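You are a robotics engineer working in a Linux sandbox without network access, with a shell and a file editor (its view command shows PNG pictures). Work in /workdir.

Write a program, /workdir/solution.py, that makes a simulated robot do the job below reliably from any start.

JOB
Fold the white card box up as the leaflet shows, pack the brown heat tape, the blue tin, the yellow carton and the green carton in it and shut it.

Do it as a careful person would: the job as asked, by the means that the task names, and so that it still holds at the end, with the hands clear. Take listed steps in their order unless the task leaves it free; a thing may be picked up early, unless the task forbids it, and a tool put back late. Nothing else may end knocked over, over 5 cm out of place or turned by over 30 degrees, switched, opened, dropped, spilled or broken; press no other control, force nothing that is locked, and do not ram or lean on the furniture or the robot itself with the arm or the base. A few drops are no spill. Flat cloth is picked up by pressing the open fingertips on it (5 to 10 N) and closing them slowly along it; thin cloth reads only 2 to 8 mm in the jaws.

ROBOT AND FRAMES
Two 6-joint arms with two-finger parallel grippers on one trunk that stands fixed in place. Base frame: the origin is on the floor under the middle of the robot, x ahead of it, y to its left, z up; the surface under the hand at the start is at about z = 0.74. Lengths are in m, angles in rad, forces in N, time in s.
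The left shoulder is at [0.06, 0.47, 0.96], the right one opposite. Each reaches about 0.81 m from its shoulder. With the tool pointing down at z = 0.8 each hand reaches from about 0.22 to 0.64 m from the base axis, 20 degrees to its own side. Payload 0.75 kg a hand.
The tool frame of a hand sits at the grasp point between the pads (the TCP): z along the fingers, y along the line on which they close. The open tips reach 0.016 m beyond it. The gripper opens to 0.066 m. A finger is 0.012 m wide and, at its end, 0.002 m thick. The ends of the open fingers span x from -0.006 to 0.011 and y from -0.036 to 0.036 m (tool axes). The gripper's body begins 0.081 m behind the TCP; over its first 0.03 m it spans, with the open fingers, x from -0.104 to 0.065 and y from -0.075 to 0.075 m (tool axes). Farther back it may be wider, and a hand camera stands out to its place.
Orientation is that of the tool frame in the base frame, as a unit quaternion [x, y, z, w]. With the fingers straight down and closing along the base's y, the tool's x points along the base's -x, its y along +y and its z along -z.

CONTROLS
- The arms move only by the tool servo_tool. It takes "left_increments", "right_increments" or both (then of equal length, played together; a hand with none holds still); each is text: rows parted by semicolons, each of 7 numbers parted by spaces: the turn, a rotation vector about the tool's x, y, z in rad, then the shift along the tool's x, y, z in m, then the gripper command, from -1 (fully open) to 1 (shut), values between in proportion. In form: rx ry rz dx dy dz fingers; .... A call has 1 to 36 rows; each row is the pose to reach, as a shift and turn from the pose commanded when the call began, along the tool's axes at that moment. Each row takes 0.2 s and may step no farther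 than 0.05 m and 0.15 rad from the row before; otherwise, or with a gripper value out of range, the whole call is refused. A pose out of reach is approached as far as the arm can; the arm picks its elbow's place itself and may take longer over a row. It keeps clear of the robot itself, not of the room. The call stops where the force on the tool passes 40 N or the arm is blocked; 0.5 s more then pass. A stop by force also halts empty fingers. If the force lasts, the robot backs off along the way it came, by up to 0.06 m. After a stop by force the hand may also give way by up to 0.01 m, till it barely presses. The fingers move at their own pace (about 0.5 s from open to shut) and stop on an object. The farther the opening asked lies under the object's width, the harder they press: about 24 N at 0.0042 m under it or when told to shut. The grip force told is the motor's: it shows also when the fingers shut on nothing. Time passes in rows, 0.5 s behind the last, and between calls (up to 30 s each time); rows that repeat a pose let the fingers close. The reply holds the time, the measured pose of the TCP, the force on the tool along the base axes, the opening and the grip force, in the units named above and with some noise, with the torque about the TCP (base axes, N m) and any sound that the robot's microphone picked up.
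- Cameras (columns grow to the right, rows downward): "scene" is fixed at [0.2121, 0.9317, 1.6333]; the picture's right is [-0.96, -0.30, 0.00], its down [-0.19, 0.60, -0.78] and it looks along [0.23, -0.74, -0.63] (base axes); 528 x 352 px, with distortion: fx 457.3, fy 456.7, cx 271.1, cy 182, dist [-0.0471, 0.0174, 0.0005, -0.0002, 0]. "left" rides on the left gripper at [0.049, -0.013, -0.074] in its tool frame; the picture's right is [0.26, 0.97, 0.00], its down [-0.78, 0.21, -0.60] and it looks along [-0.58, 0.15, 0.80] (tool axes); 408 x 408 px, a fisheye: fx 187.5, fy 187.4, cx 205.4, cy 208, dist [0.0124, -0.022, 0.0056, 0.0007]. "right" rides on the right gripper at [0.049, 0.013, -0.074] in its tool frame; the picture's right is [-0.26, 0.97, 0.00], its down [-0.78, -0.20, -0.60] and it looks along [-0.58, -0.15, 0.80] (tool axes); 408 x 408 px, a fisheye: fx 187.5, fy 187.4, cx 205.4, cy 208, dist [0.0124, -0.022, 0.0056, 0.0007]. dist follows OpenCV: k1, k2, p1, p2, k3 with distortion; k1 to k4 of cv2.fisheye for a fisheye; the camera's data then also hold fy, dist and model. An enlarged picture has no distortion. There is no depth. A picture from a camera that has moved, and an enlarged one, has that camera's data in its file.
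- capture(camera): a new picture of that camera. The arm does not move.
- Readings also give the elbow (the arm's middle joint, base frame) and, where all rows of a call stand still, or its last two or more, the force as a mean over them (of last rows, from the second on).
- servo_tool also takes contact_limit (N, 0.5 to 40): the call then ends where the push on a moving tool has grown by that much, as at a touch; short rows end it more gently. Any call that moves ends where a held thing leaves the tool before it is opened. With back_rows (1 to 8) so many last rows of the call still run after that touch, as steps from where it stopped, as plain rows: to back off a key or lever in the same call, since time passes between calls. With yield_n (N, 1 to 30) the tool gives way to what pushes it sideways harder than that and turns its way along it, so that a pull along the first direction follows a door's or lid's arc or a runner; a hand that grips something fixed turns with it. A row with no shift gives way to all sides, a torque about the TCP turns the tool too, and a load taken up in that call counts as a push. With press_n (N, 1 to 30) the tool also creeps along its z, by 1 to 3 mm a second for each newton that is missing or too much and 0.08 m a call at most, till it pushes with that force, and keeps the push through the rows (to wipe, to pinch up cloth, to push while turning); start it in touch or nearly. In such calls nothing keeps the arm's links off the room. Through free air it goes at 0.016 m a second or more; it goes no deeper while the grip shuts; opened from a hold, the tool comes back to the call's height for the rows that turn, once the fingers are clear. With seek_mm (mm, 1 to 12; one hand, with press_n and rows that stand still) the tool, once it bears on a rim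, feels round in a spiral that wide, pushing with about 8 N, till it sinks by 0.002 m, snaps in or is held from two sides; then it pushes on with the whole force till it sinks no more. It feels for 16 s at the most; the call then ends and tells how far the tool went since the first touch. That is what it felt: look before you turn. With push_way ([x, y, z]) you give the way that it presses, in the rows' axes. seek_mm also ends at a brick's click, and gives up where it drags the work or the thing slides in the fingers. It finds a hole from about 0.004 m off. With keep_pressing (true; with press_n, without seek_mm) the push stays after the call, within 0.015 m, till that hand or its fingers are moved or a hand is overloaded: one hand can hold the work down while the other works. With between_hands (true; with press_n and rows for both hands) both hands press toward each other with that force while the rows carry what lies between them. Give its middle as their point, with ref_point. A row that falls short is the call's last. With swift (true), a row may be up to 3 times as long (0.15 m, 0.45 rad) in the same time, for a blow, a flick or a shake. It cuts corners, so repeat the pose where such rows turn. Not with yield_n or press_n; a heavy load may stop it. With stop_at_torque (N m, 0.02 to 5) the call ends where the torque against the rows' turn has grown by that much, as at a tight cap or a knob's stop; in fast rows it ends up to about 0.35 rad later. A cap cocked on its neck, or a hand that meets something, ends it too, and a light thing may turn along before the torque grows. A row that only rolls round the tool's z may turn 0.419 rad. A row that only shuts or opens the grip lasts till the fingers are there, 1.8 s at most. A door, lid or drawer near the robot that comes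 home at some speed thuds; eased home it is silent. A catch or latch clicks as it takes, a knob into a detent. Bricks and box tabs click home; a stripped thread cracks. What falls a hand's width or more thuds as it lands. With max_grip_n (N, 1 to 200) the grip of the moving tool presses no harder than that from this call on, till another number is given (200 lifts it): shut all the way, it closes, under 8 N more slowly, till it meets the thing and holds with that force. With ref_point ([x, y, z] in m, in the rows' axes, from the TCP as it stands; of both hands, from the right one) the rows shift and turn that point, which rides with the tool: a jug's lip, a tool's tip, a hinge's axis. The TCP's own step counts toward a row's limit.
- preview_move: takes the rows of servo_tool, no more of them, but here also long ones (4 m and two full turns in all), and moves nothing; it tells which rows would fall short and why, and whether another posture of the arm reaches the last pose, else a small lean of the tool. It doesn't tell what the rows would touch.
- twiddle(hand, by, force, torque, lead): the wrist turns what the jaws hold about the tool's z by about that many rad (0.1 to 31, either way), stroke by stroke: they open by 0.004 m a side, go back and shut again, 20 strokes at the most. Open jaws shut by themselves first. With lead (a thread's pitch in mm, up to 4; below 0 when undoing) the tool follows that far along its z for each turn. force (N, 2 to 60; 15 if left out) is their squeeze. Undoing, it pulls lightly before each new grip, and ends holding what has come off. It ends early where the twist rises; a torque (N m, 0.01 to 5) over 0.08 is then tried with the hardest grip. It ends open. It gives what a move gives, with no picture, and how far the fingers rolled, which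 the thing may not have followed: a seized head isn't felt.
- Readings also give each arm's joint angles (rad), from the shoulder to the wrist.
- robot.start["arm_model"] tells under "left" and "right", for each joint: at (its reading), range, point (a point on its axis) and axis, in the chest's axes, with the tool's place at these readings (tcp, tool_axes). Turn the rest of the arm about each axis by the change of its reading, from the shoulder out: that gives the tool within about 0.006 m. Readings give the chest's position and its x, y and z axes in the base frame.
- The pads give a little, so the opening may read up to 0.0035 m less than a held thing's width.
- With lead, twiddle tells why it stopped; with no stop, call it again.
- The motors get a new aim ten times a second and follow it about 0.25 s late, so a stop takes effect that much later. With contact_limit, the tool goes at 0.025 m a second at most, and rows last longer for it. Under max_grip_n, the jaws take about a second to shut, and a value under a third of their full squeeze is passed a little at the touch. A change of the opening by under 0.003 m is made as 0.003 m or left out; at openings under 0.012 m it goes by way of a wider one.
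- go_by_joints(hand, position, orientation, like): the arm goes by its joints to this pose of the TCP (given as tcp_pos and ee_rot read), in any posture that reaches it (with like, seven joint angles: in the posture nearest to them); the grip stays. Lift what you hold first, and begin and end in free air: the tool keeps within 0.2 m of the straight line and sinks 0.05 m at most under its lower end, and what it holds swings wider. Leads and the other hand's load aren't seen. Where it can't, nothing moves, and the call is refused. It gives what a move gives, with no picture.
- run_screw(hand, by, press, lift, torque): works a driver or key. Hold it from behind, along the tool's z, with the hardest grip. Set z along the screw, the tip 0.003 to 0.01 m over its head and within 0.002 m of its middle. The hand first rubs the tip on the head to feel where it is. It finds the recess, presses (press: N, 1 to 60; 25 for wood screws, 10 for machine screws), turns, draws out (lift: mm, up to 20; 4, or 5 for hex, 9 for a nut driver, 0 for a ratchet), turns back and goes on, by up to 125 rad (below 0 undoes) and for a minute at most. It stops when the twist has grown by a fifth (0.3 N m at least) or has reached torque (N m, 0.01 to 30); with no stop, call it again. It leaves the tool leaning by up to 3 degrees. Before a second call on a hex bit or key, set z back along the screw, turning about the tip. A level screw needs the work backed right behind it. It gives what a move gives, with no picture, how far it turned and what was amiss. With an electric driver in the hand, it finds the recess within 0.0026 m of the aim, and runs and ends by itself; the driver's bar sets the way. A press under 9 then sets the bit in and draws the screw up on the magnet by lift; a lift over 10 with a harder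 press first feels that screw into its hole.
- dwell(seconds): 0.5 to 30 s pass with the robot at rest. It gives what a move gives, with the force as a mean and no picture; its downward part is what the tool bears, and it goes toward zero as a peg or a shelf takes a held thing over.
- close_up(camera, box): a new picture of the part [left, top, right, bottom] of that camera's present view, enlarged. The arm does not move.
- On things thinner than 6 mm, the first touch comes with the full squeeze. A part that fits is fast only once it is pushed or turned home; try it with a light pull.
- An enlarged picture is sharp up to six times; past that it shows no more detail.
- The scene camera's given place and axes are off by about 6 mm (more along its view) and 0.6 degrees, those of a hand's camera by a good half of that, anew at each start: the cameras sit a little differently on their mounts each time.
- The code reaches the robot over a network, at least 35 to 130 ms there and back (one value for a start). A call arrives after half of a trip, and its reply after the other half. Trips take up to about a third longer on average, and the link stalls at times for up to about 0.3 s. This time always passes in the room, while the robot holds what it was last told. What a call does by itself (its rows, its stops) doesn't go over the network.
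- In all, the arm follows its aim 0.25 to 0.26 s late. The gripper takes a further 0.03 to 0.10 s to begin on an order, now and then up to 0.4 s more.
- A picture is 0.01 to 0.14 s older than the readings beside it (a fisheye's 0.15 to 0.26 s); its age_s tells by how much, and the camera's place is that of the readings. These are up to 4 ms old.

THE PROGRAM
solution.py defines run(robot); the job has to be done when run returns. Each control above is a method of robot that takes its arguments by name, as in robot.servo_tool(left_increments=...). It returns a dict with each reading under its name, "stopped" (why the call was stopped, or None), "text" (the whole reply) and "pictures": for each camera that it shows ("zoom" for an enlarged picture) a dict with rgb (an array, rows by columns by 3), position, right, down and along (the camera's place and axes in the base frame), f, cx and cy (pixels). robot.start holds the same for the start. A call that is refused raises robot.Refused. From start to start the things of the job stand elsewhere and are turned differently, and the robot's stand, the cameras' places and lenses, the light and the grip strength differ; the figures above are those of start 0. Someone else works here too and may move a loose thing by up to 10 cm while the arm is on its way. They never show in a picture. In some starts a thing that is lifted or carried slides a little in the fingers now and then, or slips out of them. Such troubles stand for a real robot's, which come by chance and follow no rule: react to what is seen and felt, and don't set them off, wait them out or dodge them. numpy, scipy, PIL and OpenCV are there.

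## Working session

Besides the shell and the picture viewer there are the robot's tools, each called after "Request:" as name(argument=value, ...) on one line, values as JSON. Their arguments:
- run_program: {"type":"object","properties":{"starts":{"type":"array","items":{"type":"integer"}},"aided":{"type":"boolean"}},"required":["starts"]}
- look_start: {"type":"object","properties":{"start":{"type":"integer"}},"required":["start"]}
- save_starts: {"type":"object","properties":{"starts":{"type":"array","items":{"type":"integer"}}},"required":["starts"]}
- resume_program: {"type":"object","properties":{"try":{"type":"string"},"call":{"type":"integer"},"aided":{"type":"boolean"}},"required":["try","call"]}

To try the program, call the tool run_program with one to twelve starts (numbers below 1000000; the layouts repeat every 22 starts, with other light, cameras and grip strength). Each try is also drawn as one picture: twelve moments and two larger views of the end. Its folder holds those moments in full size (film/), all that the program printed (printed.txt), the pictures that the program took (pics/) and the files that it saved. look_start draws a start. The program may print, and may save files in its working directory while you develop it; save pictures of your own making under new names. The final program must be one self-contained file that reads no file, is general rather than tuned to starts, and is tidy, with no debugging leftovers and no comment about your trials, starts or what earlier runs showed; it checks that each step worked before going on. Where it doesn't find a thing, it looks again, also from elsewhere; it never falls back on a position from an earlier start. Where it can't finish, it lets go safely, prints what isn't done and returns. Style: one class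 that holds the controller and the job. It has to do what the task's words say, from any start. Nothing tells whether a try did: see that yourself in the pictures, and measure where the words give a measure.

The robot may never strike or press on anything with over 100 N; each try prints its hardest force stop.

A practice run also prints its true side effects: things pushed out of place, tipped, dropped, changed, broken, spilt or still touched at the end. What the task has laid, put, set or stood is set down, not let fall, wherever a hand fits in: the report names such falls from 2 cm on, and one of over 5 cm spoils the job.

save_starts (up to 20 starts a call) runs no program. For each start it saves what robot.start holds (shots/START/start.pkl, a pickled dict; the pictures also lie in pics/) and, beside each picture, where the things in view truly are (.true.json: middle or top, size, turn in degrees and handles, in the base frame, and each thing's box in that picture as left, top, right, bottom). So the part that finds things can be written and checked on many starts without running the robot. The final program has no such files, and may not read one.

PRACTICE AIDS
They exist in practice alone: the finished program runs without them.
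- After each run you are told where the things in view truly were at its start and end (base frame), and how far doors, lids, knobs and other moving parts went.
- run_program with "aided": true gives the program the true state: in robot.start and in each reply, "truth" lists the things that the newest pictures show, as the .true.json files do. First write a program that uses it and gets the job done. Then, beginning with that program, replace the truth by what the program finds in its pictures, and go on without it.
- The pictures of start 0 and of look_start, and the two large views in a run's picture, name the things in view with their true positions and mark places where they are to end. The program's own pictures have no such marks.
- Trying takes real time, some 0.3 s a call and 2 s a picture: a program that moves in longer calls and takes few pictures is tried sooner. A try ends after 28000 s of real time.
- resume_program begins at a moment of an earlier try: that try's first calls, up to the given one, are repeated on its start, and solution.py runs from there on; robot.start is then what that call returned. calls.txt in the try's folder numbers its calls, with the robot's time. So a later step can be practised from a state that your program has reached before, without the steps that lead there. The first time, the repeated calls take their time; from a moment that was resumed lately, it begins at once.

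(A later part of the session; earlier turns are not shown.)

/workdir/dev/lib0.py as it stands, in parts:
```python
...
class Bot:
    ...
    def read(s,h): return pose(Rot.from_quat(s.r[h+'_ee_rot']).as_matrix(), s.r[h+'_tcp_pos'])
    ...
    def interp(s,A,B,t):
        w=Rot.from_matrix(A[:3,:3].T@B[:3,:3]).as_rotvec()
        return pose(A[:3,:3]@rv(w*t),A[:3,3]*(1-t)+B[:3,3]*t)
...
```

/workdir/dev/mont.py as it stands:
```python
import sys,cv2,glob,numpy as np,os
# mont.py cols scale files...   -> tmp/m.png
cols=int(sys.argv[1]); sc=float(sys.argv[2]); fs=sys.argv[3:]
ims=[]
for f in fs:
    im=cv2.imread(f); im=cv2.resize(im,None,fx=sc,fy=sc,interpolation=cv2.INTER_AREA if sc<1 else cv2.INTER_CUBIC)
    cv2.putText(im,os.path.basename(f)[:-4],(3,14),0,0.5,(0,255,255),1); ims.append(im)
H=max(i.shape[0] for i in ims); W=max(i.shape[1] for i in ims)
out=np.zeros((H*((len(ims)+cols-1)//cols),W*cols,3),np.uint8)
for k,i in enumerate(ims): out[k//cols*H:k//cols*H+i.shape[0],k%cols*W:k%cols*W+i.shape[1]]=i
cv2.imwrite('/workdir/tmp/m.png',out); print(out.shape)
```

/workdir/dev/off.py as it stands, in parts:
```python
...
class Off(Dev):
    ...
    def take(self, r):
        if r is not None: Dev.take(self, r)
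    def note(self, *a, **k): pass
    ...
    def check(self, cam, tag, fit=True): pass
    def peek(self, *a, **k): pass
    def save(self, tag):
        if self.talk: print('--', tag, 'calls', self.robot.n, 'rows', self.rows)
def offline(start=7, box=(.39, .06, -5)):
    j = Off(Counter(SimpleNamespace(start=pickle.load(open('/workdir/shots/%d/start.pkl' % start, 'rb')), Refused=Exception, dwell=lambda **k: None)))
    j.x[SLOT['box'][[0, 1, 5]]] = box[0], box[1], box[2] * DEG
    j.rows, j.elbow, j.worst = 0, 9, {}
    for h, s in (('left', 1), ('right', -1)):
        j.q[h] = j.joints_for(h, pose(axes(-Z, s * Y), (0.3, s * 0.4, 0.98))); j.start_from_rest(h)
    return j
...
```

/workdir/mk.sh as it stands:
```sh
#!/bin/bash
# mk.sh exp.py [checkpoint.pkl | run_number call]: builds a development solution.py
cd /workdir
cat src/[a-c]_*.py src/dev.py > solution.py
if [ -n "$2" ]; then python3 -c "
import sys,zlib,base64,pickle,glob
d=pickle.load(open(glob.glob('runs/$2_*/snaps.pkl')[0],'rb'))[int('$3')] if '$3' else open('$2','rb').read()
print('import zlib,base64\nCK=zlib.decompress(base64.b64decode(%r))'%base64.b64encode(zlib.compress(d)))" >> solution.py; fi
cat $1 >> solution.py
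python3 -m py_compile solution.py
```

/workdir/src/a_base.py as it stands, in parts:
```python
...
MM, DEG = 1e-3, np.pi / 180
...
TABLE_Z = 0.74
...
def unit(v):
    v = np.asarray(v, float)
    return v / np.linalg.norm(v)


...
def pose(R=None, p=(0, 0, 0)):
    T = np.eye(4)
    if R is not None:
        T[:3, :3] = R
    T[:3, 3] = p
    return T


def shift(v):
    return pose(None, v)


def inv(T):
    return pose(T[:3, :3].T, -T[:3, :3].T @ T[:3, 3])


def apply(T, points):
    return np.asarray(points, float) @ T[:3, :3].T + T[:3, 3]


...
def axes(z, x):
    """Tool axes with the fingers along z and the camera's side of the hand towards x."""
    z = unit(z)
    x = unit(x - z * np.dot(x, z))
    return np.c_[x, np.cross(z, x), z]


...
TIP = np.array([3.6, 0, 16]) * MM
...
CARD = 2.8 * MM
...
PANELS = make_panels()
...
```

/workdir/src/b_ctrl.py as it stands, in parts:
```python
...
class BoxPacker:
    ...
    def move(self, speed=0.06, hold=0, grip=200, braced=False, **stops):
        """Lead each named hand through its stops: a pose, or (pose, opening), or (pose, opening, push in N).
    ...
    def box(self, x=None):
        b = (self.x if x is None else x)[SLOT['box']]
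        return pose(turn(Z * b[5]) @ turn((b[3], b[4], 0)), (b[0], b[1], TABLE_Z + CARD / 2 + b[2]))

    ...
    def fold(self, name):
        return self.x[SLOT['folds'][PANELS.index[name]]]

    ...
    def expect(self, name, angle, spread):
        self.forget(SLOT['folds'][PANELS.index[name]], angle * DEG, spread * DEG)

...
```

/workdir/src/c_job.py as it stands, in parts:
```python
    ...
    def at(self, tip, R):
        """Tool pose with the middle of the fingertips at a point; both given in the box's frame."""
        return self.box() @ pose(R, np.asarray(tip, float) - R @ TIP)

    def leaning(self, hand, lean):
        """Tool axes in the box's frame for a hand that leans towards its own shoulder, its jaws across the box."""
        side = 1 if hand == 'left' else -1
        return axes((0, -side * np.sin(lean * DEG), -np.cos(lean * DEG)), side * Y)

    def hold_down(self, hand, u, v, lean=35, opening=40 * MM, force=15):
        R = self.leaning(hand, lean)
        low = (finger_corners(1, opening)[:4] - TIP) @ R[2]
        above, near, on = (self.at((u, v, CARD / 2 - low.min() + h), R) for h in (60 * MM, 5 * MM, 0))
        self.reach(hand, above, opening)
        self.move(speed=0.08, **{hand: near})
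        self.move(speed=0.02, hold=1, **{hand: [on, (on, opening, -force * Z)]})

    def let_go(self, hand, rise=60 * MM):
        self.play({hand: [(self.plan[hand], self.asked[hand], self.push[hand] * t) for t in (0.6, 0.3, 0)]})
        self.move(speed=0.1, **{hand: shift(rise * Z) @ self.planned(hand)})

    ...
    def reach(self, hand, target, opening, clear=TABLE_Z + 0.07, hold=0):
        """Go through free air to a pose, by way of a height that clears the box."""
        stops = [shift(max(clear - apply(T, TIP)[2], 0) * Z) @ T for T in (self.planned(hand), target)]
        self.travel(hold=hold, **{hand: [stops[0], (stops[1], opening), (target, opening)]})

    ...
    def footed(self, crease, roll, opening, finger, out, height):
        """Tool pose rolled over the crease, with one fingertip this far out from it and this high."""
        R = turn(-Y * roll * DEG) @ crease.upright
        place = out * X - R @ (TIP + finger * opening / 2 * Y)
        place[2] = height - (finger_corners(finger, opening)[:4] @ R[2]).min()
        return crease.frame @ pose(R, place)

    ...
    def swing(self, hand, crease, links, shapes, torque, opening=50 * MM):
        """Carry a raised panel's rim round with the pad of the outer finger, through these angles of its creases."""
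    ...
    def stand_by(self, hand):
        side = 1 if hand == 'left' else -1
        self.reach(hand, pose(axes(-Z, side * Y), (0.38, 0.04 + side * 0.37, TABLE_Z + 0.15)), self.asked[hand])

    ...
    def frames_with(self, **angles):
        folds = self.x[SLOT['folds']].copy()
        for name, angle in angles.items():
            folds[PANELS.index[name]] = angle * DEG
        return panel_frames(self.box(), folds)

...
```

View /workdir/tmp/m.png

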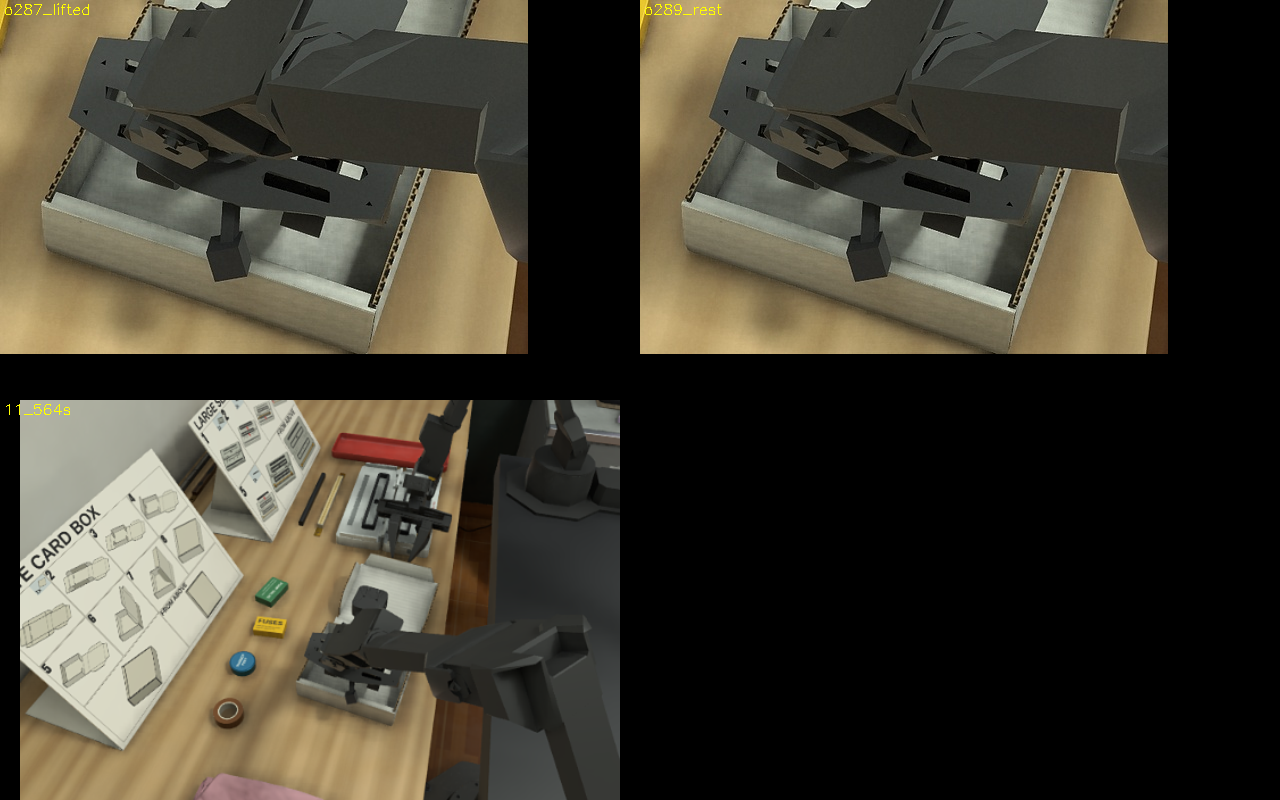

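View /workdir/tmp/scenes0.png

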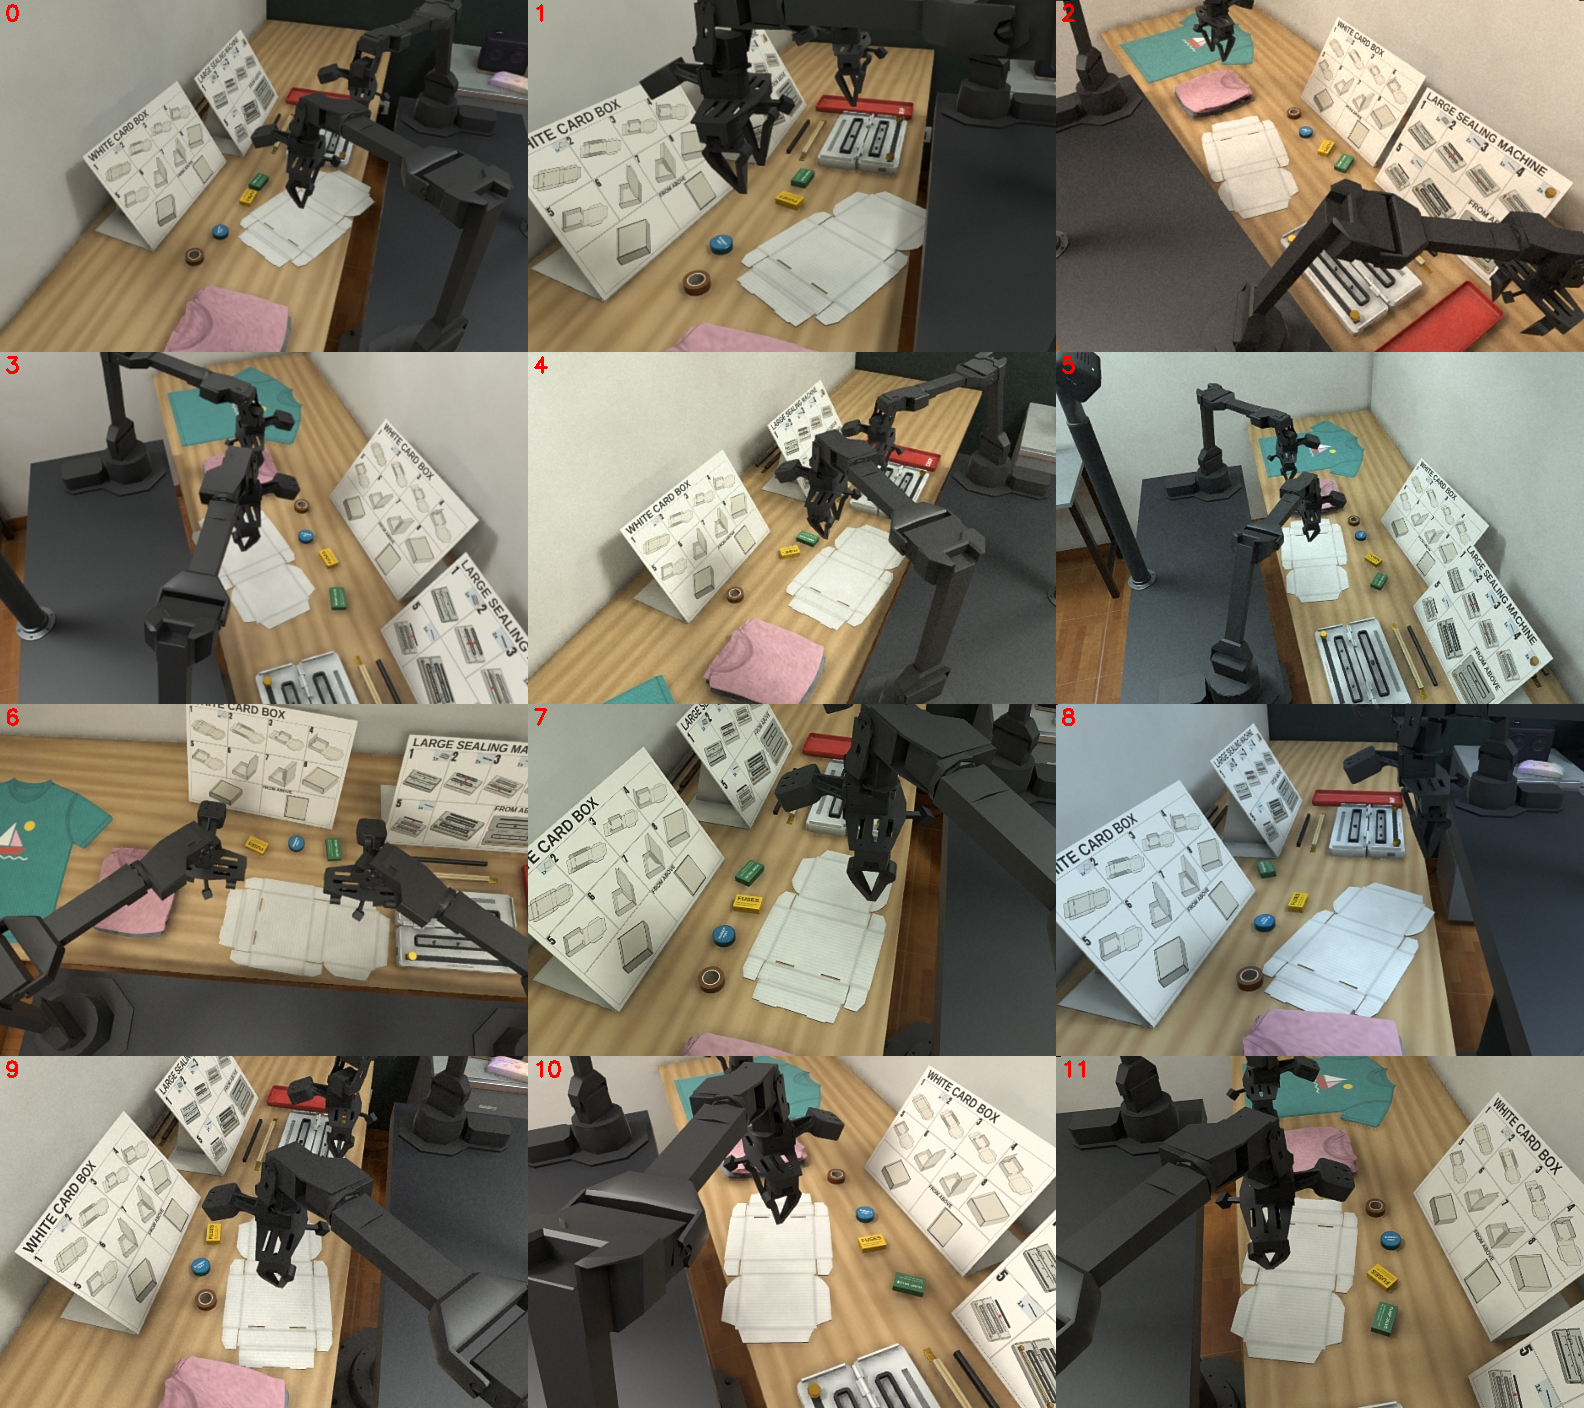

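```bash
cd /workdir
cat > exp/e30.py <<'E'
def again(self, name, hold, opening, dwell, angle=176, torque=.19, **how):
    hand, width = 'right', 29.3 * MM; self.working = [name]
    crease = self.crease(name, **how)
    self.reach(hand, self.footed(crease, -10, opening, crease.outer, 22 * MM, 50 * MM), opening)
    if hold: self.hold_down('left', **hold)
    stop = self.swing(hand, crease, np.array([width]), np.linspace(self.fold(name) / DEG, angle, 10)[:, None], torque, opening)
    if dwell: self.take(self.robot.dwell(seconds=dwell))
    self.note('swung', hand); self.check(hand, 'over', fit=False)
    clear = stop([88], 8 * MM, 0)[0]
    self.move(speed=0.06, hold=2, braced=True, **{hand: [stop([a], 0, 0.3) for a in np.linspace(angle, 88, 5)] + [clear, shift(30 * MM * Z) @ clear]})
    self.expect(name, 90, 8); self.check(hand, 'rest')
    self.let_go('left'); self.stand_by('left')
def flap_pinch(j, back, flap, opening, out=0.0):
    frame = j.frames_with(back=back, lid=0, flap=flap)[PANELS.index['flap']]
    R = axes(frame[:3, 1], -frame[:3, 0])
    return pose(R, apply(frame, (0, -0.2426 - 0.012 - out, 0)) - R @ TIP), opening
def carry(j):
    j.working = ['flap', 'lid']
    crease = j.crease('back', towards=-X); op = .05
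    def stop(b, l, back=0., f=0., dip=8 * MM):
        h = np.array([b, b + l]) * DEG; out, z = np.array([np.cos(h), np.sin(h)]) @ (38.1 * MM, 132.9 * MM)
        return j.footed(crease, -10, op, crease.outer, out + 1.4 * MM + back, max(z - dip, -1.0 * MM)), op, crease.frame[:3, :3] @ (-f * X)
    first = stop(0, 0, 8 * MM)
    j.reach('right', shift(45 * MM * Z) @ first[0], op)
    j.hold_down('left', 0, 0.02, lean=24, opening=.04, force=14)
    j.move(speed=.04, hold=2, right=[first, stop(0, 0, 0, 2), stop(5, 2, 0, 2), stop(10, 5, 0, 2)]); j.note('start', 'right'); j.check('right', 'start', fit=False)
    j.move(speed=.06, hold=2, right=[stop(b, l, 0, 1) for b, l in ((20, 10), (30, 15), (40, 22), (50, 28), (60, 35))]); j.note('carried', 'right'); j.check('right', 'carried', fit=False)
    j.move(speed=.08, hold=2, right=[stop(b, l) for b, l in ((50, 28), (35, 18), (22, 10))] + [stop(22, 10, .02)]); j.check('right', 'rest', fit=False)
def job(j):
    hold = dict(u=.01, v=-.12, lean=30, force=20, opening=.06)
    again(j, 'wing-', hold, .035, 0, towards=-Y, along=.02, lean=8)
    again(j, 'wing+', {**hold, 'u': 0}, .035, 6, towards=-Y, along=.02, lean=18)
    j.save('wings')
    again(j, 'flap', dict(u=0, v=-.095, lean=28, force=20, opening=.03), .028, 6, towards=-X)
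    j.save('flap')
    carry(j)
E
cat > tmp/t.py <<'E'
exec(open('dev/off.py').read()); exec(open('exp/e30.py').read())
F={'side+':90,'side-':90,'front':90,'top':90,'inner':90,'front ear+':90,'front ear-':90,'back ear+':86,'back ear-':86,'wing+':83,'wing-':80,'flap':68}
j=offline(7,(.385,.054,-7))
for n,a in F.items(): j.expect(n,a,1)
job(j)
E
python3 tmp/t.py; ./mk.sh exp/e30.py 049 280
```

```text
   ['hold_down', 'reach', 'travel'] 711 hands 18 lrail/dummy
   ['again', 'hold_down', 'move'] 698 hands 24 ldummy/rail
   ['again', 'hold_down', 'move'] 699 hands 29 ldummy/rail
   ['again', 'swing', 'move'] 790 hands 19 rrail/dummy; F:wing- 5 r
   ['again', 'swing', 'move'] 791 hands 12 rdummy/palm
   ['job', 'again', 'move'] 10 hands 12 ldummy/palm
   ['job', 'again', 'let_go'] 12 hands 27 rrail/dummy
   ['again', 'let_go', 'move'] 703 hands 13 lrail/dummy
   ['stand_by', 'reach', 'travel'] 711 hands 10 lrail/dummy
   ['again', 'swing', 'move'] 790 F:wing+ 5 r
   ['again', 'swing', 'move'] 791 hands 17 ldummy/dummy
   ['job', 'again', 'move'] 10 hands 17 ldummy/dummy
   ['job', 'again', 'let_go'] 12 hands 28 ldummy/f+1
-- wings calls 21 rows 161
   ['again', 'hold_down', 'move'] 699 F:back ear+ 5 l; F:back ear- 5 l
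   ['again', 'swing', 'move'] 790 F:flap 4 r
   ['again', 'swing', 'move'] 791 hands 11 rrail/dummy; F:back ear+ 5 l; F:back ear- 5 l
   ['job', 'again', 'move'] 10 hands 11 rrail/dummy; F:back ear+ 5 l; F:back ear- 5 l
   ['job', 'again', 'let_go'] 12 F:back ear+ 5 l; F:back ear- 5 l
-- flap calls 32 rows 248
   ['job', 'carry', 'move'] 27 hands 2 ldummy/f+1
   ['job', 'carry', 'move'] 28 hands 15 ldummy/f+1
```

```bash
cd /workdir && sed -i 's/op = .05$/op = .042/; s/(50, 28), (60, 35))/(50, 28), (55, 30))/' exp/e30.py && python3 tmp/t.py | tail -2; ./mk.sh exp/e30.py 049 280
```

```text
   ['job', 'again', 'let_go'] 12 F:back ear+ 5 l; F:back ear- 5 l
-- flap calls 32 rows 248
```

Request:
resume_program(try="049_start7", call=280, aided=true)

```text
start 7: the program ran to its end; ended at 644 s after 48 calls; force stops 0; side effects: spares box is still touched; picture: runs/052_start7/film.png
truly, at the start (base frame, m): white card box middle [0.401, 0.051, 0.741], turned 175.0 degrees; brown heat tape middle [0.572, 0.182, 0.748], turned -19.0 degrees; white card box inside top [0.401, 0.05, 0.743], turned 175.0 degrees; blue tin middle [0.584, 0.081, 0.748], turned -91.0 degrees; yellow carton middle [0.565, -0.011, 0.748], turned -175.0 degrees; green carton middle [0.591, -0.101, 0.748], turned 74.0 degrees; white card box right lid wing middle [0.295, -0.119, 0.741], turned to 0.0 degrees (shut 90.0, open 0.0); white card box lid middle [0.386, -0.124, 0.741], turned to 0.0 degrees (shut 90.0, open 0.0); white card box lid flap middle [0.379, -0.205, 0.741], turned to 0.0 degrees (shut 90.0, open 0.0); white card box right back ear middle [0.293, -0.03, 0.741], turned to 0.0 degrees (shut 90.0, open 0.0); white card box back wall middle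 [0.393, -0.039, 0.741], turned to -0.0 degrees (shut 90.0, open 0.0); brass thumb nut middle [0.325, -0.313, 0.773], turned -90.0 degrees; white card box right front ear middle [0.309, 0.151, 0.741], turned to 0.0 degrees (shut 90.0, open 0.0); white card box left lid wing middle [0.476, -0.135, 0.741], turned to 0.0 degrees (shut 90.0, open 0.0); white card box wall top middle [0.411, 0.164, 0.741], turned to 0.0 degrees (shut 90.0, open 0.0); white card box front wall middle [0.409, 0.142, 0.741], turned to -0.0 degrees (shut 90.0, open 0.0)
truly, at the end (base frame, m): white card box middle [0.386, 0.056, 0.741], turned 172.0 degrees; brown heat tape middle [0.572, 0.182, 0.748], turned -19.0 degrees; white card box inside top [0.386, 0.054, 0.743], turned 172.0 degrees; blue tin middle [0.584, 0.081, 0.748], turned -91.0 degrees; yellow carton middle [0.565, -0.011, 0.748], turned -175.0 degrees; green carton middle [0.591, -0.101, 0.748], turned 74.0 degrees; white card box inner wall middle [0.395, 0.12, 0.762], turned to 96.1 degrees (shut 90.0, open 0.0); white card box front wall middle [0.396, 0.127, 0.761], turned to 89.2 degrees (shut 90.0, open 0.0); white card box wall top middle [0.395, 0.124, 0.78], turned to 82.8 degrees (shut 90.0, open 0.0); white card box right front ear middle [0.338, 0.132, 0.76], turned to 89.5 degrees (shut 90.0, open 0.0); white card box left front ear middle [0.453, 0.116, 0.761], turned to 89.5 degrees (shut 90.0, open 0.0); white card box right side middle [0.305, 0.067, 0.761], turned to 89.8 degrees (shut 90.0, open 0.0); white card box lid flap middle [0.354, -0.181, 0.756], turned to 102.2 degrees (shut 90.0, open 0.0); white card box left side middle [0.467, 0.045, 0.761], turned to 89.2 degrees (shut 90.0, open 0.0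); white card box lid middle [0.363, -0.119, 0.742], turned to -0.5 degrees (shut 90.0, open 0.0); white card box right back ear middle [0.318, -0.005, 0.76], turned to 85.4 degrees (shut 90.0, open 0.0)
truly, parts that move: white card box right lid wing turns from 90 (shut) to 0 (open) degrees: 0 at the start, 0 to 172 on the way, 91.9 at the end; white card box lid turns from 90 (shut) to 0 (open) degrees: 0 at the start, -0.5 to 6.1 on the way, -0.5 at the end; white card box lid flap turns from 90 (shut) to 0 (open) degrees: 0 at the start, 0 to 172 on the way, 102.2 at the end; white card box right back ear turns from 90 (shut) to 0 (open) degrees: 0 at the start, 0 to 85.5 on the way, 85.4 at the end; white card box back wall turns from 90 (shut) to 0 (open) degrees: -0 at the start, -0.2 to 0.4 on the way, 0.4 at the end; white card box right front ear turns from 90 (shut) to 0 (open) degrees: 0 at the start, 0 to 89.5 on the way, 89.5 at the end; white card box left lid wing turns from 90 (shut) to 0 (open) degrees: 0 at the start, 0 to 172 on the way, 102.6 at the end; white card box wall top turns from 90 (shut) to 0 (open) degrees: 0 at the start, 0 to 82.8 on the way, 82.8 at the end
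   #286 swung r w 33.6/0N miss [ 4.4 -4.2  0.4] F [-1.6 -4.5 12.9]
#287 over 384 54 -7 | wing- 172
#289 rest 385 54 -7 fit 0.64 | wing- 92
   #299 swung r w 34.7/0N miss [-7.7  0.9  1.8] F [-2.2 -0.2 19.2]
#300 over 385 54 -7 | wing+ 172
#302 rest 387 55 -7 fit 0.55 | wing+ 103
CHECKPOINT wings call 305
   #312 swung r w 26.7/0N miss [-2.6  2.7  1.3] F [-3.4 -2.3 13.5]
#313 over 387 55 -7 | flap 172
#315 rest 386 55 -7 fit 0.70 | flap 102
CHECKPOINT flap call 318
   #323 start r w 42.1/2N miss [-2.2  0.3  1.7] F [ 0.0 -3.3 -7.2]
#324 start 386 55 -7 | lid 6
   #325 carried r w 41.8/0N miss [-2.9  0.7  1.8] F [ -5.5 -11.5  -1.2]
#326 carried 386 55 -7 | lid -0
#328 rest 386 55 -7
CHECKPOINT end call 328
```

```bash
cd /workdir
cat > exp/e31.py <<'E'
def wing_pinch(j, back, lean, opening, up=0.0, name='wing-'):
    frame = j.frames_with(back=back, lid=0, **{name: 90})[PANELS.index[name]]
    R = j.box()[:3, :3] @ j.leaning('right', lean)
    tip = apply(frame, (-(0.0773 + 0.019), -0.1097 - 0.05, 0)) + R[:, 2] * 6 * MM + up * Z
    return pose(R, tip - R @ TIP), opening
def lift(j, top=76):
    j.working = ['wing-']
    j.reach('right', wing_pinch(j, 0, 10, .03, .04)[0], .03)
    j.hold_down('left', 0, 0.02, lean=26, opening=.04, force=14)
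    j.move(speed=.05, right=[wing_pinch(j, 0, 10, .03)])
    j.move(speed=.01, grip=8, hold=4, right=[wing_pinch(j, 0, 10, 0, .001)]); j.note('pinch', 'right')
    path = lambda hs: [wing_pinch(j, h, np.interp(h, (0, top), (10, -18)), 0) for h in hs]
    j.move(speed=.05, grip=8, hold=2, right=path(np.linspace(0, 40, 6))); j.note('half', 'right'); j.check('right', 'half', fit=False)
    j.move(speed=.05, grip=8, hold=2, right=path(np.linspace(40, top, 6))); j.note('lifted', 'right')
    j.take(j.robot.dwell(seconds=5)); j.check('right', 'lifted', fit=False)
    lean = np.interp(45, (0, top), (10, -18))
    j.move(speed=.06, grip=8, right=path(np.linspace(top, 45, 5)))
    T = wing_pinch(j, 45, lean, .03)[0]
    j.move(speed=.06, hold=2, right=[(T, .025), shift(j.box()[:3, :3] @ (0, .025, .03)) @ T])
    j.expect('back', 40, 5); j.check('right', 'rest', fit=False)
def job(j):
    lift(j)
E
cat > tmp/t.py <<'E'
exec(open('dev/off.py').read()); exec(open('exp/e31.py').read())
F={'side+':90,'side-':90,'front':90,'top':90,'inner':90,'front ear+':90,'front ear-':90,'back ear+':86,'back ear-':86,'wing+':100,'wing-':92,'flap':102}
j=offline(7,(.386,.055,-7))
for n,a in F.items(): j.expect(n,a,1)
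job(j)
E
python3 tmp/t.py; ./mk.sh exp/e31.py 052 318
```

```text
   ['job', 'lift', 'move'] 13 F:wing- -1 r
   ['job', 'lift', 'move'] 14 hands 1 ldummy/rail
   ['job', 'lift', 'move'] 17 hands 1 ldummy/rail
```

```bash
cd /workdir && sed -i "s/j.hold_down('left', 0, 0.02, lean=26/j.hold_down('left', 0.03, 0.02, lean=26/" exp/e31.py && python3 tmp/t.py; ./mk.sh exp/e31.py 052 318
```

```text
   ['job', 'lift', 'move'] 13 F:wing- -1 r
   ['job', 'lift', 'move'] 14 hands 10 ldummy/rail
   ['job', 'lift', 'move'] 17 hands 10 ldummy/rail
```

Request:
resume_program(try="052_start7", call=318, aided=true)

```text
start 7: the program ran to its end; ended at 655 s after 14 calls; force stops 0; side effects: spares box is still touched; picture: runs/053_start7/film.png
truly, at the start (base frame, m): white card box middle [0.401, 0.051, 0.741], turned 175.0 degrees; brown heat tape middle [0.572, 0.182, 0.748], turned -19.0 degrees; white card box inside top [0.401, 0.05, 0.743], turned 175.0 degrees; blue tin middle [0.584, 0.081, 0.748], turned -91.0 degrees; yellow carton middle [0.565, -0.011, 0.748], turned -175.0 degrees; green carton middle [0.591, -0.101, 0.748], turned 74.0 degrees; white card box right lid wing middle [0.295, -0.119, 0.741], turned to 0.0 degrees (shut 90.0, open 0.0); white card box lid middle [0.386, -0.124, 0.741], turned to 0.0 degrees (shut 90.0, open 0.0); white card box lid flap middle [0.379, -0.205, 0.741], turned to 0.0 degrees (shut 90.0, open 0.0); white card box right back ear middle [0.293, -0.03, 0.741], turned to 0.0 degrees (shut 90.0, open 0.0); white card box back wall middle [0.393, -0.039, 0.741], turned to -0.0 degrees (shut 90.0, open 0.0); brass thumb nut middle [0.325, -0.313, 0.773], turned -90.0 degrees; white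 card box right front ear middle [0.309, 0.151, 0.741], turned to 0.0 degrees (shut 90.0, open 0.0); white card box left lid wing middle [0.476, -0.135, 0.741], turned to 0.0 degrees (shut 90.0, open 0.0); white card box wall top middle [0.411, 0.164, 0.741], turned to 0.0 degrees (shut 90.0, open 0.0); white card box front wall middle [0.409, 0.142, 0.741], turned to -0.0 degrees (shut 90.0, open 0.0)
truly, at the end (base frame, m): white card box middle [0.386, 0.056, 0.741], turned 172.0 degrees; brown heat tape middle [0.572, 0.182, 0.748], turned -19.0 degrees; blue tin middle [0.584, 0.081, 0.748], turned -91.0 degrees; yellow carton middle [0.565, -0.011, 0.748], turned -175.0 degrees; green carton middle [0.591, -0.101, 0.748], turned 74.0 degrees; white card box inner wall middle [0.395, 0.12, 0.762], turned to 96.1 degrees (shut 90.0, open 0.0); white card box front wall middle [0.396, 0.127, 0.761], turned to 89.2 degrees (shut 90.0, open 0.0); white card box wall top middle [0.396, 0.124, 0.78], turned to 82.8 degrees (shut 90.0, open 0.0); white card box left side middle [0.467, 0.045, 0.761], turned to 89.2 degrees (shut 90.0, open 0.0); white card box right lid wing middle [0.288, -0.087, 0.81], turned to 89.0 degrees (shut 90.0, open 0.0); white card box left back ear middle [0.436, -0.022, 0.761], turned to 83.9 degrees (shut 90.0, open 0.0); white card box right back ear middle [0.317, -0.005, 0.76], turned to 85.8 degrees (shut 90.0, open 0.0); white card box right side middle [0.305, 0.067, 0.761], turned to 89.8 degrees (shut 90.0, open 0.0); white card box back wall middle [0.374, -0.031, 0.751], turned to 31.5 degrees (shut 90.0, open 0.0); white card box lid middle [0.364, -0.103, 0.796], turned to 0.2 degrees (shut 90.0, open 0.0); white card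 box lid flap middle [0.358, -0.149, 0.842], turned to 102.2 degrees (shut 90.0, open 0.0)
truly, parts that move: white card box right lid wing turns from 90 (shut) to 0 (open) degrees: 0 at the start, 0 to 172 on the way, 89 at the end; white card box lid turns from 90 (shut) to 0 (open) degrees: 0 at the start, -0.2 to 5.2 on the way, 0.2 at the end; white card box lid flap turns from 90 (shut) to 0 (open) degrees: 0 at the start, 0 to 172 on the way, 102.2 at the end; white card box right back ear turns from 90 (shut) to 0 (open) degrees: 0 at the start, 0 to 87.8 on the way, 85.8 at the end; white card box back wall turns from 90 (shut) to 0 (open) degrees: -0 at the start, -0.2 to 68.4 on the way, 31.5 at the end; white card box right front ear turns from 90 (shut) to 0 (open) degrees: 0 at the start, 0 to 0 on the way, 0 at the end; white card box left lid wing turns from 90 (shut) to 0 (open) degrees: 0 at the start, 0 to 172 on the way, 102.6 at the end; white card box wall top turns from 90 (shut) to 0 (open) degrees: 0 at the start, 0 to 82.8 on the way, 82.8 at the end
   #324 pinch r w 2.5/11N miss [ 0.3 -1.7  1.3] F [ 4.7  6.9 -0.3]
   #325 half r w 2.4/10N miss [ 1.1 -5.2 -2.3] F [ -3.4 -12.2  -2.1]
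#326 half 386 55 -7 | lid 3 | wing- 90
   #327 lifted r w 2.4/10N miss [ 1.6 -3.5  0.8] F [ -6.9 -20.6   1.8]
#329 lifted 386 55 -7 | back 68 | lid 5 | back ear+ 88 | back ear- 88
#332 rest 386 55 -7 | back 32 | lid 0 | back ear+ 84 | back ear- 86
CHECKPOINT end call 332
```

```bash
cd /workdir && cat > exp/e32.py <<'E'
def behind(j, back, lid, s, lean, off=0.0, force=0.0):
    frame = j.frames_with(back=back, lid=lid)[PANELS.index['lid']]
    R = j.box()[:3, :3] @ j.leaning('right', lean)
    tip = apply(frame, (0, -0.1097 - s, -CARD / 2 - 4 * MM - off))
    return pose(R, tip - R @ TIP), .04, force * frame[:3, 2]
def look(j, tag):
    j.peek('scene', tag, fit=False, point=(0, -.02, .04), half=.11)
def job(j):
    j.working = ['lid']
    j.let_go('left')
    R = j.leaning('left', 42)
    j.reach('left', j.at((0, .068, .065), R), .05)
    j.move(speed=.02, hold=1, left=[j.at((0, .068, .043), R), (j.at((0, .068, .043), R), .05, j.box()[:3, :3] @ (0, -2, -12))])
    R = j.leaning('right', 55)
    j.reach('right', j.at((0, -.24, .075), R), .04, clear=TABLE_Z + .17)
    j.move(speed=.06, hold=2, right=[j.at((0, -.14, .07), R), behind(j, 62, 10, .048, 55, force=1), behind(j, 75, 20, .045, 55, force=2)]); look(j, 'a')
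    for a in ((88, 32, .05, 52), (90, 45, .055, 48), (90, 58, .06, 42)):
        j.move(speed=.03, hold=2, right=[behind(j, *a, force=2)]); j.note(a, 'right'); look(j, 'b')
    j.let_go('left'); j.stand_by('left'); look(j, 'c')
    for a in ((90, 72, .075, 36), (90, 82, .09, 30), (90, 90, .10, 25)):
        j.move(speed=.03, hold=2, right=[behind(j, *a, force=2)]); j.note(a, 'right'); look(j, 'd')
    j.move(speed=.03, hold=10, right=[behind(j, 90, 90, .10, 25, force=12)]); j.note('press', 'right'); look(j, 'e'); j.save('pressed')
    j.move(speed=.03, hold=4, right=[behind(j, 90, 90, .10, 25), behind(j, 90, 90, .10, 25, off=.05)]); look(j, 'f')
E
cat > tmp/t.py <<'E'
exec(open('dev/off.py').read()); exec(open('exp/e32.py').read())
F={'side+':90,'side-':90,'front':90,'top':90,'inner':90,'front ear+':90,'front ear-':90,'back ear+':86,'back ear-':86,'wing+':100,'wing-':92,'flap':102,'back':32}
j=offline(7,(.386,.055,-7))
for n,a in F.items(): j.expect(n,a,1)
job(j)
E
python3 tmp/t.py; ./mk.sh exp/e32.py 053 332
```

```text
   ['<module>', 'job', 'move'] 13 F:front 0 l; F:top 0 l; F:inner 4 l
   ['<module>', 'job', 'move'] 16 box 0 rcam/flap; F:flap -1 r
   ['<module>', 'job', 'move'] 18 box 0 rcam/flap
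   ['<module>', 'job', 'let_go'] 19 F:front 0 l; F:top 0 l; F:inner 4 l
-- pressed calls 16 rows 125
```

Request:
resume_program(try="053_start7", call=332, aided=true)

```text
start 7: the program ran to its end; ended at 695 s after 27 calls; force stops 0; side effects: spares box lid is still touched; picture: runs/054_start7/film.png
truly, at the start (base frame, m): white card box middle [0.401, 0.051, 0.741], turned 175.0 degrees; brown heat tape middle [0.572, 0.182, 0.748], turned -19.0 degrees; white card box inside top [0.401, 0.05, 0.743], turned 175.0 degrees; blue tin middle [0.584, 0.081, 0.748], turned -91.0 degrees; yellow carton middle [0.565, -0.011, 0.748], turned -175.0 degrees; green carton middle [0.591, -0.101, 0.748], turned 74.0 degrees; white card box right lid wing middle [0.295, -0.119, 0.741], turned to 0.0 degrees (shut 90.0, open 0.0); white card box lid middle [0.386, -0.124, 0.741], turned to 0.0 degrees (shut 90.0, open 0.0); white card box lid flap middle [0.379, -0.205, 0.741], turned to 0.0 degrees (shut 90.0, open 0.0); white card box right back ear middle [0.293, -0.03, 0.741], turned to 0.0 degrees (shut 90.0, open 0.0); white card box back wall middle [0.393, -0.039, 0.741], turned to -0.0 degrees (shut 90.0, open 0.0); brass thumb nut middle [0.325, -0.313, 0.773], turned -90.0 degrees; white card box right front ear middle [0.309, 0.151, 0.741], turned to 0.0 degrees (shut 90.0, open 0.0); white card box left lid wing middle [0.476, -0.135, 0.741], turned to 0.0 degrees (shut 90.0, open 0.0); white card box wall top middle [0.411, 0.164, 0.741], turned to 0.0 degrees (shut 90.0, open 0.0); white card box front wall middle [0.409, 0.142, 0.741], turned to -0.0 degrees (shut 90.0, open 0.0)
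truly, at the end (base frame, m): white card box middle [0.403, 0.15, 0.741], turned 172.0 degrees; brown heat tape middle [0.572, 0.182, 0.748], turned -19.0 degrees; blue tin middle [0.584, 0.081, 0.748], turned -91.0 degrees; yellow carton middle [0.565, -0.011, 0.748], turned -175.0 degrees; green carton middle [0.591, -0.101, 0.748], turned 74.0 degrees; white card box lid middle [0.394, 0.086, 0.835], turned to 56.1 degrees (shut 90.0, open 0.0); white card box lid flap middle [0.399, 0.124, 0.887], turned to 102.2 degrees (shut 90.0, open 0.0); white card box right lid wing middle [0.319, 0.11, 0.831], turned to 89.0 degrees (shut 90.0, open 0.0); white card box left lid wing middle [0.469, 0.089, 0.832], turned to 102.5 degrees (shut 90.0, open 0.0); white card box back wall middle [0.392, 0.069, 0.758], turned to 57.4 degrees (shut 90.0, open 0.0); white card box right back ear middle [0.334, 0.09, 0.76], turned to 86.8 degrees (shut 90.0, open 0.0); white card box left back ear middle [0.453, 0.073, 0.761], turned to 86.6 degrees (shut 90.0, open 0.0); white card box right side middle [0.322, 0.162, 0.761], turned to 89.8 degrees (shut 90.0, open 0.0); folded pink t-shirt middle [0.451, 0.394, 0.771], turned -89.0 degrees; white card box left side middle [0.484, 0.139, 0.761], turned to 89.4 degrees (shut 90.0, open 0.0); white card box wall top middle [0.412, 0.218, 0.78], turned to 82.8 degrees (shut 90.0, open 0.0)
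truly, parts that move: white card box right lid wing turns from 90 (shut) to 0 (open) degrees: 0 at the start, 0 to 91.9 on the way, 89 at the end; white card box lid turns from 90 (shut) to 0 (open) degrees: 0 at the start, -0.2 to 93.2 on the way, 56.1 at the end; white card box lid flap turns from 90 (shut) to 0 (open) degrees: 0 at the start, 0 to 102.3 on the way, 102.2 at the end; white card box right back ear turns from 90 (shut) to 0 (open) degrees: 0 at the start, 0 to 90.2 on the way, 86.8 at the end; white card box back wall turns from 90 (shut) to 0 (open) degrees: -0 at the start, -0 to 90.7 on the way, 57.4 at the end; white card box right front ear turns from 90 (shut) to 0 (open) degrees: 0 at the start, 0 to 0 on the way, 0 at the end; white card box left lid wing turns from 90 (shut) to 0 (open) degrees: 0 at the start, 0 to 102.6 on the way, 102.5 at the end; white card box wall top turns from 90 (shut) to 0 (open) degrees: 0 at the start, 0 to 82.8 on the way, 82.8 at the end
#339 a 386 55 -7 (T 389 58 -7 tilt 0) | front 91 | back 81 | lid 6 | back ear+ 89 | back ear- 89
   #340 (88, 32, 0.05, 52) r w 40.4/0N miss [-0.8 -1.8  0.4] F [ -4.7 -10.3   3.9]
#341 b 386 55 -7 (T 389 58 -7 tilt 0) | back 91 | lid 19
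   #342 (90, 45, 0.055, 48) r w 40.4/0N miss [ 0.4 -2.9 -1.7] F [ -3.9 -10.7   3.6]
#343 b 386 55 -7 (T 389 58 -7 tilt 1) | lid 36
   #344 (90, 58, 0.06, 42) r w 40.4/0N miss [ 0.8 -4.2 -3.1] F [ -5.3 -12.1   3.6]
#345 b 386 55 -7 (T 389 58 -7 tilt 1) | lid 51 | back ear- 90
#349 c 386 55 -7 (T 389 64 -7 tilt 0) | lid 47
   #350 (90, 72, 0.075, 36) r w 40.4/0N miss [-0.3 -2.0  0.1] F [ -5.2 -11.2   4.0]
#351 d 386 55 -7 (T 391 79 -8 tilt 0) | lid 57
   #352 (90, 82, 0.09, 30) r w 40.4/0N miss [ 1.1 -3.4 -1.0] F [ -5.5 -13.1   5.3]
#353 d 386 55 -7 (T 394 90 -8 tilt 0) | lid 72
   #354 (90, 90, 0.1, 25) r w 40.4/0N miss [ 2.3 -3.9 -1.2] F [ -6.8 -13.9   3.5]
#355 d 386 55 -7 (T 397 97 -8 tilt 0) | lid 87
   #356 press r w 40.4/0N miss [ 1.6 -5.6 -6.0] F [ 1.6  2.0 14.5]
#357 e 386 55 -7 (T 395 96 -8 tilt 0) | lid 93
CHECKPOINT pressed call 357
#359 f 386 55 -7 (T 403 150 -8 tilt 0) | back 57 | lid 56 | back ear+ 87 | back ear- 87
CHECKPOINT end call 359
```

```bash
cd /workdir && python3 dev/mont.py 3 1 runs/054_start7/o34[159]*.jpg runs/054_start7/o35[379]*.jpg
```

```text
(708, 1584, 3)
```

View /workdir/tmp/m.png

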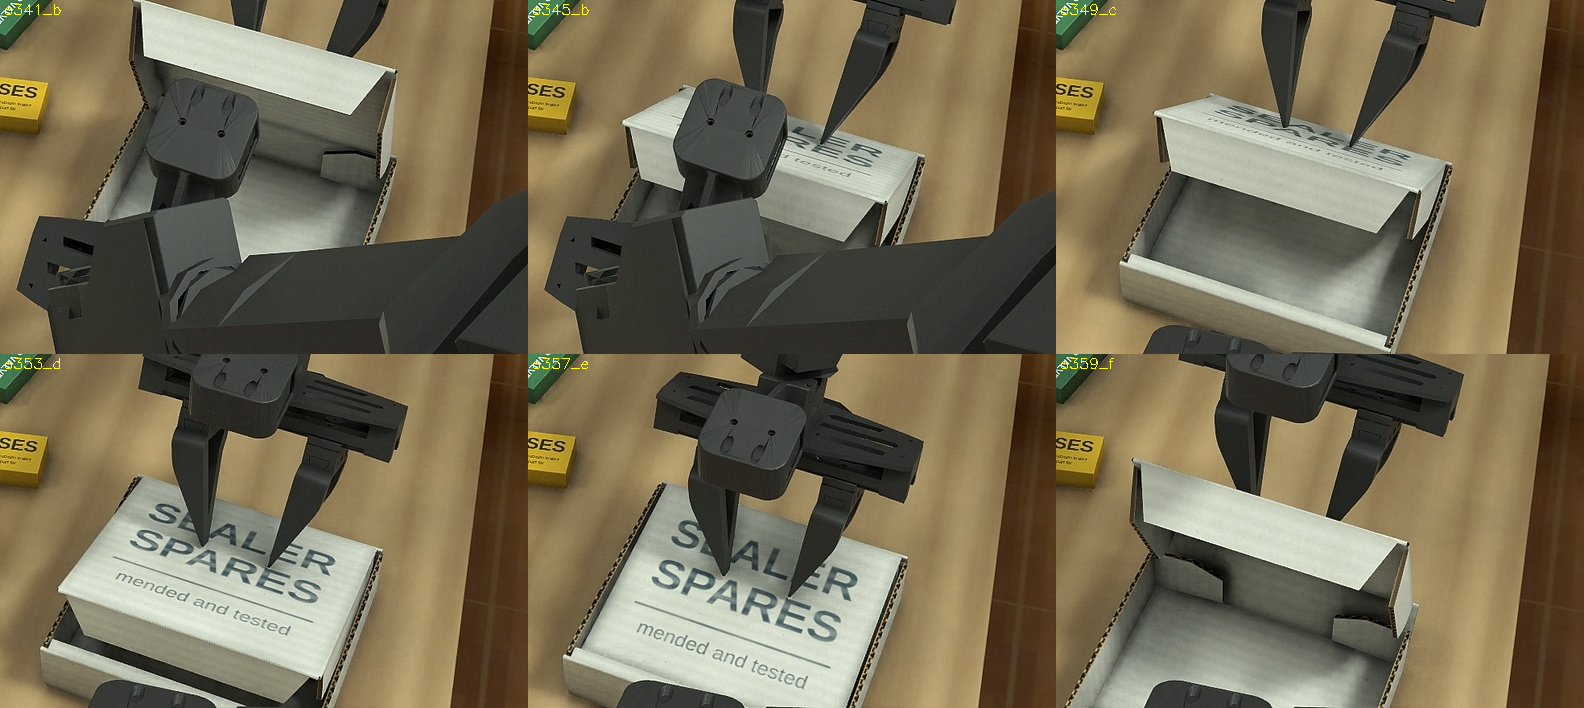

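```bash
cd /workdir
python3 - <<'E'
a=open('exp/e31.py').read().split('def job')[0]; b=open('exp/e32.py').read().split('def job')[0]
open('exp/e33.py','w').write(a+b+'''
def bring_lid(j):
    j.working = ['lid']
    j.let_go('left')
    R = j.leaning('left', 42)
    j.reach('left', j.at((0, .068, .065), R), .05)
    j.move(speed=.02, hold=1, left=[j.at((0, .068, .043), R), (j.at((0, .068, .043), R), .05, j.box()[:3, :3] @ (0, -2, -12))])
    R = j.leaning('right', 55)
    j.reach('right', j.at((0, -.24, .075), R), .04, clear=TABLE_Z + .17)
    j.move(speed=.06, hold=2, right=[j.at((0, -.14, .07), R), behind(j, 62, 10, .048, 55, force=1), behind(j, 75, 20, .045, 55, force=2)]
           + [behind(j, *a, 55, force=2) for a in ((88, 32, .048), (90, 45, .048), (90, 58, .048), (90, 70, .048))])
    j.check('left', 'brought', fit=False)
    j.move(speed=.03, hold=1, left=[(j.at((0, .069, .043), j.leaning('left', 42)), .05), j.at((0, .09, .06), j.leaning('left', 42))])
    j.stand_by('left'); j.peek('scene', 'free', point=(0, -.02, .04), half=.11)
def roof(j, lid, flap, a=.016, b=.019, wider=0.0, up=0.0, force=0.0):
    frames = j.frames_with(back=89, lid=lid, flap=flap)
    A = apply(frames[PANELS.index['lid']], (0, -.2426 + a, -CARD / 2)); B = apply(frames[PANELS.index['flap']], (0, -.2426 - b, -CARD / 2))
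    x = -j.box()[:3, 0]; z = np.cross(x, unit(B - A)); z *= -np.sign(z[2])
    R = axes(z, x)
    return pose(R, (A + B) / 2 - up * z - R @ TIP), np.linalg.norm(B - A) + wider, -force * Z
def tuck(j):
    j.working = ['lid', 'flap']
    l, f = j.fold('lid') / DEG, j.fold('flap') / DEG
    first = roof(j, l, f, wider=.012, up=.03)
    j.reach('left', first[0], first[1], clear=TABLE_Z + .13)
    j.move(speed=.03, hold=2, left=[roof(j, l + 1, f, wider=.012), roof(j, l + 2, f)]); j.note('on', 'left'); look(j, 'on')
    j.move(speed=.012, hold=3, left=[roof(j, np.interp(a, (f, 110), (l + 2, 70)), a) for a in np.linspace(f, 110, 8)]); j.note('pinched', 'left'); look(j, 'pinched')
def job(j):
    lift(j); j.save('lifted'); bring_lid(j); j.save('brought'); tuck(j)
''')
E
cat > tmp/t.py <<'E'
exec(open('dev/off.py').read()); exec(open('exp/e33.py').read())
F={'side+':90,'side-':90,'front':90,'top':90,'inner':90,'front ear+':90,'front ear-':90,'back ear+':86,'back ear-':86,'wing+':100,'wing-':92,'flap':68,'back':32}
j=offline(7,(.386,.055,-7))
for n,a in F.items(): j.expect(n,a,1)
bring_lid(j); j.expect('back',90,1); j.expect('lid',62,1); tuck(j)
for l,f in ((62,68),(70,110),(82,110)): T,w,_=roof(j,l,f); print(w*1000, T[:3,2], apply(inv(j.box())@T,TIP)*1000)
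E
python3 tmp/t.py; ./mk.sh exp/e33.py 052 305
```

```text
   ['<module>', 'bring_lid', 'move'] 34 F:front 0 l; F:top 0 l; F:inner 4 l
   ['<module>', 'bring_lid', 'move'] 37 box 0 rcam/lid; F:flap -1 r
   ['<module>', 'bring_lid', 'move'] 40 F:front 1 l; F:top 1 l; F:inner 5 l
   ['<module>', 'tuck', 'move'] 53 F:lid -1 l; F:flap -1 l
   ['<module>', 'tuck', 'move'] 54 F:lid -1 l; F:flap -1 l
30.628032400045342 [-0.0 -0.1 -1.0] [ 0.0 44.5 93.8]
22.503385271039782 [-0.1 -0.6 -0.8] [-0.0 45.0 74.0]
22.503385271039694 [-0.1 -0.8 -0.6] [-0.0 49.9 48.9]
```

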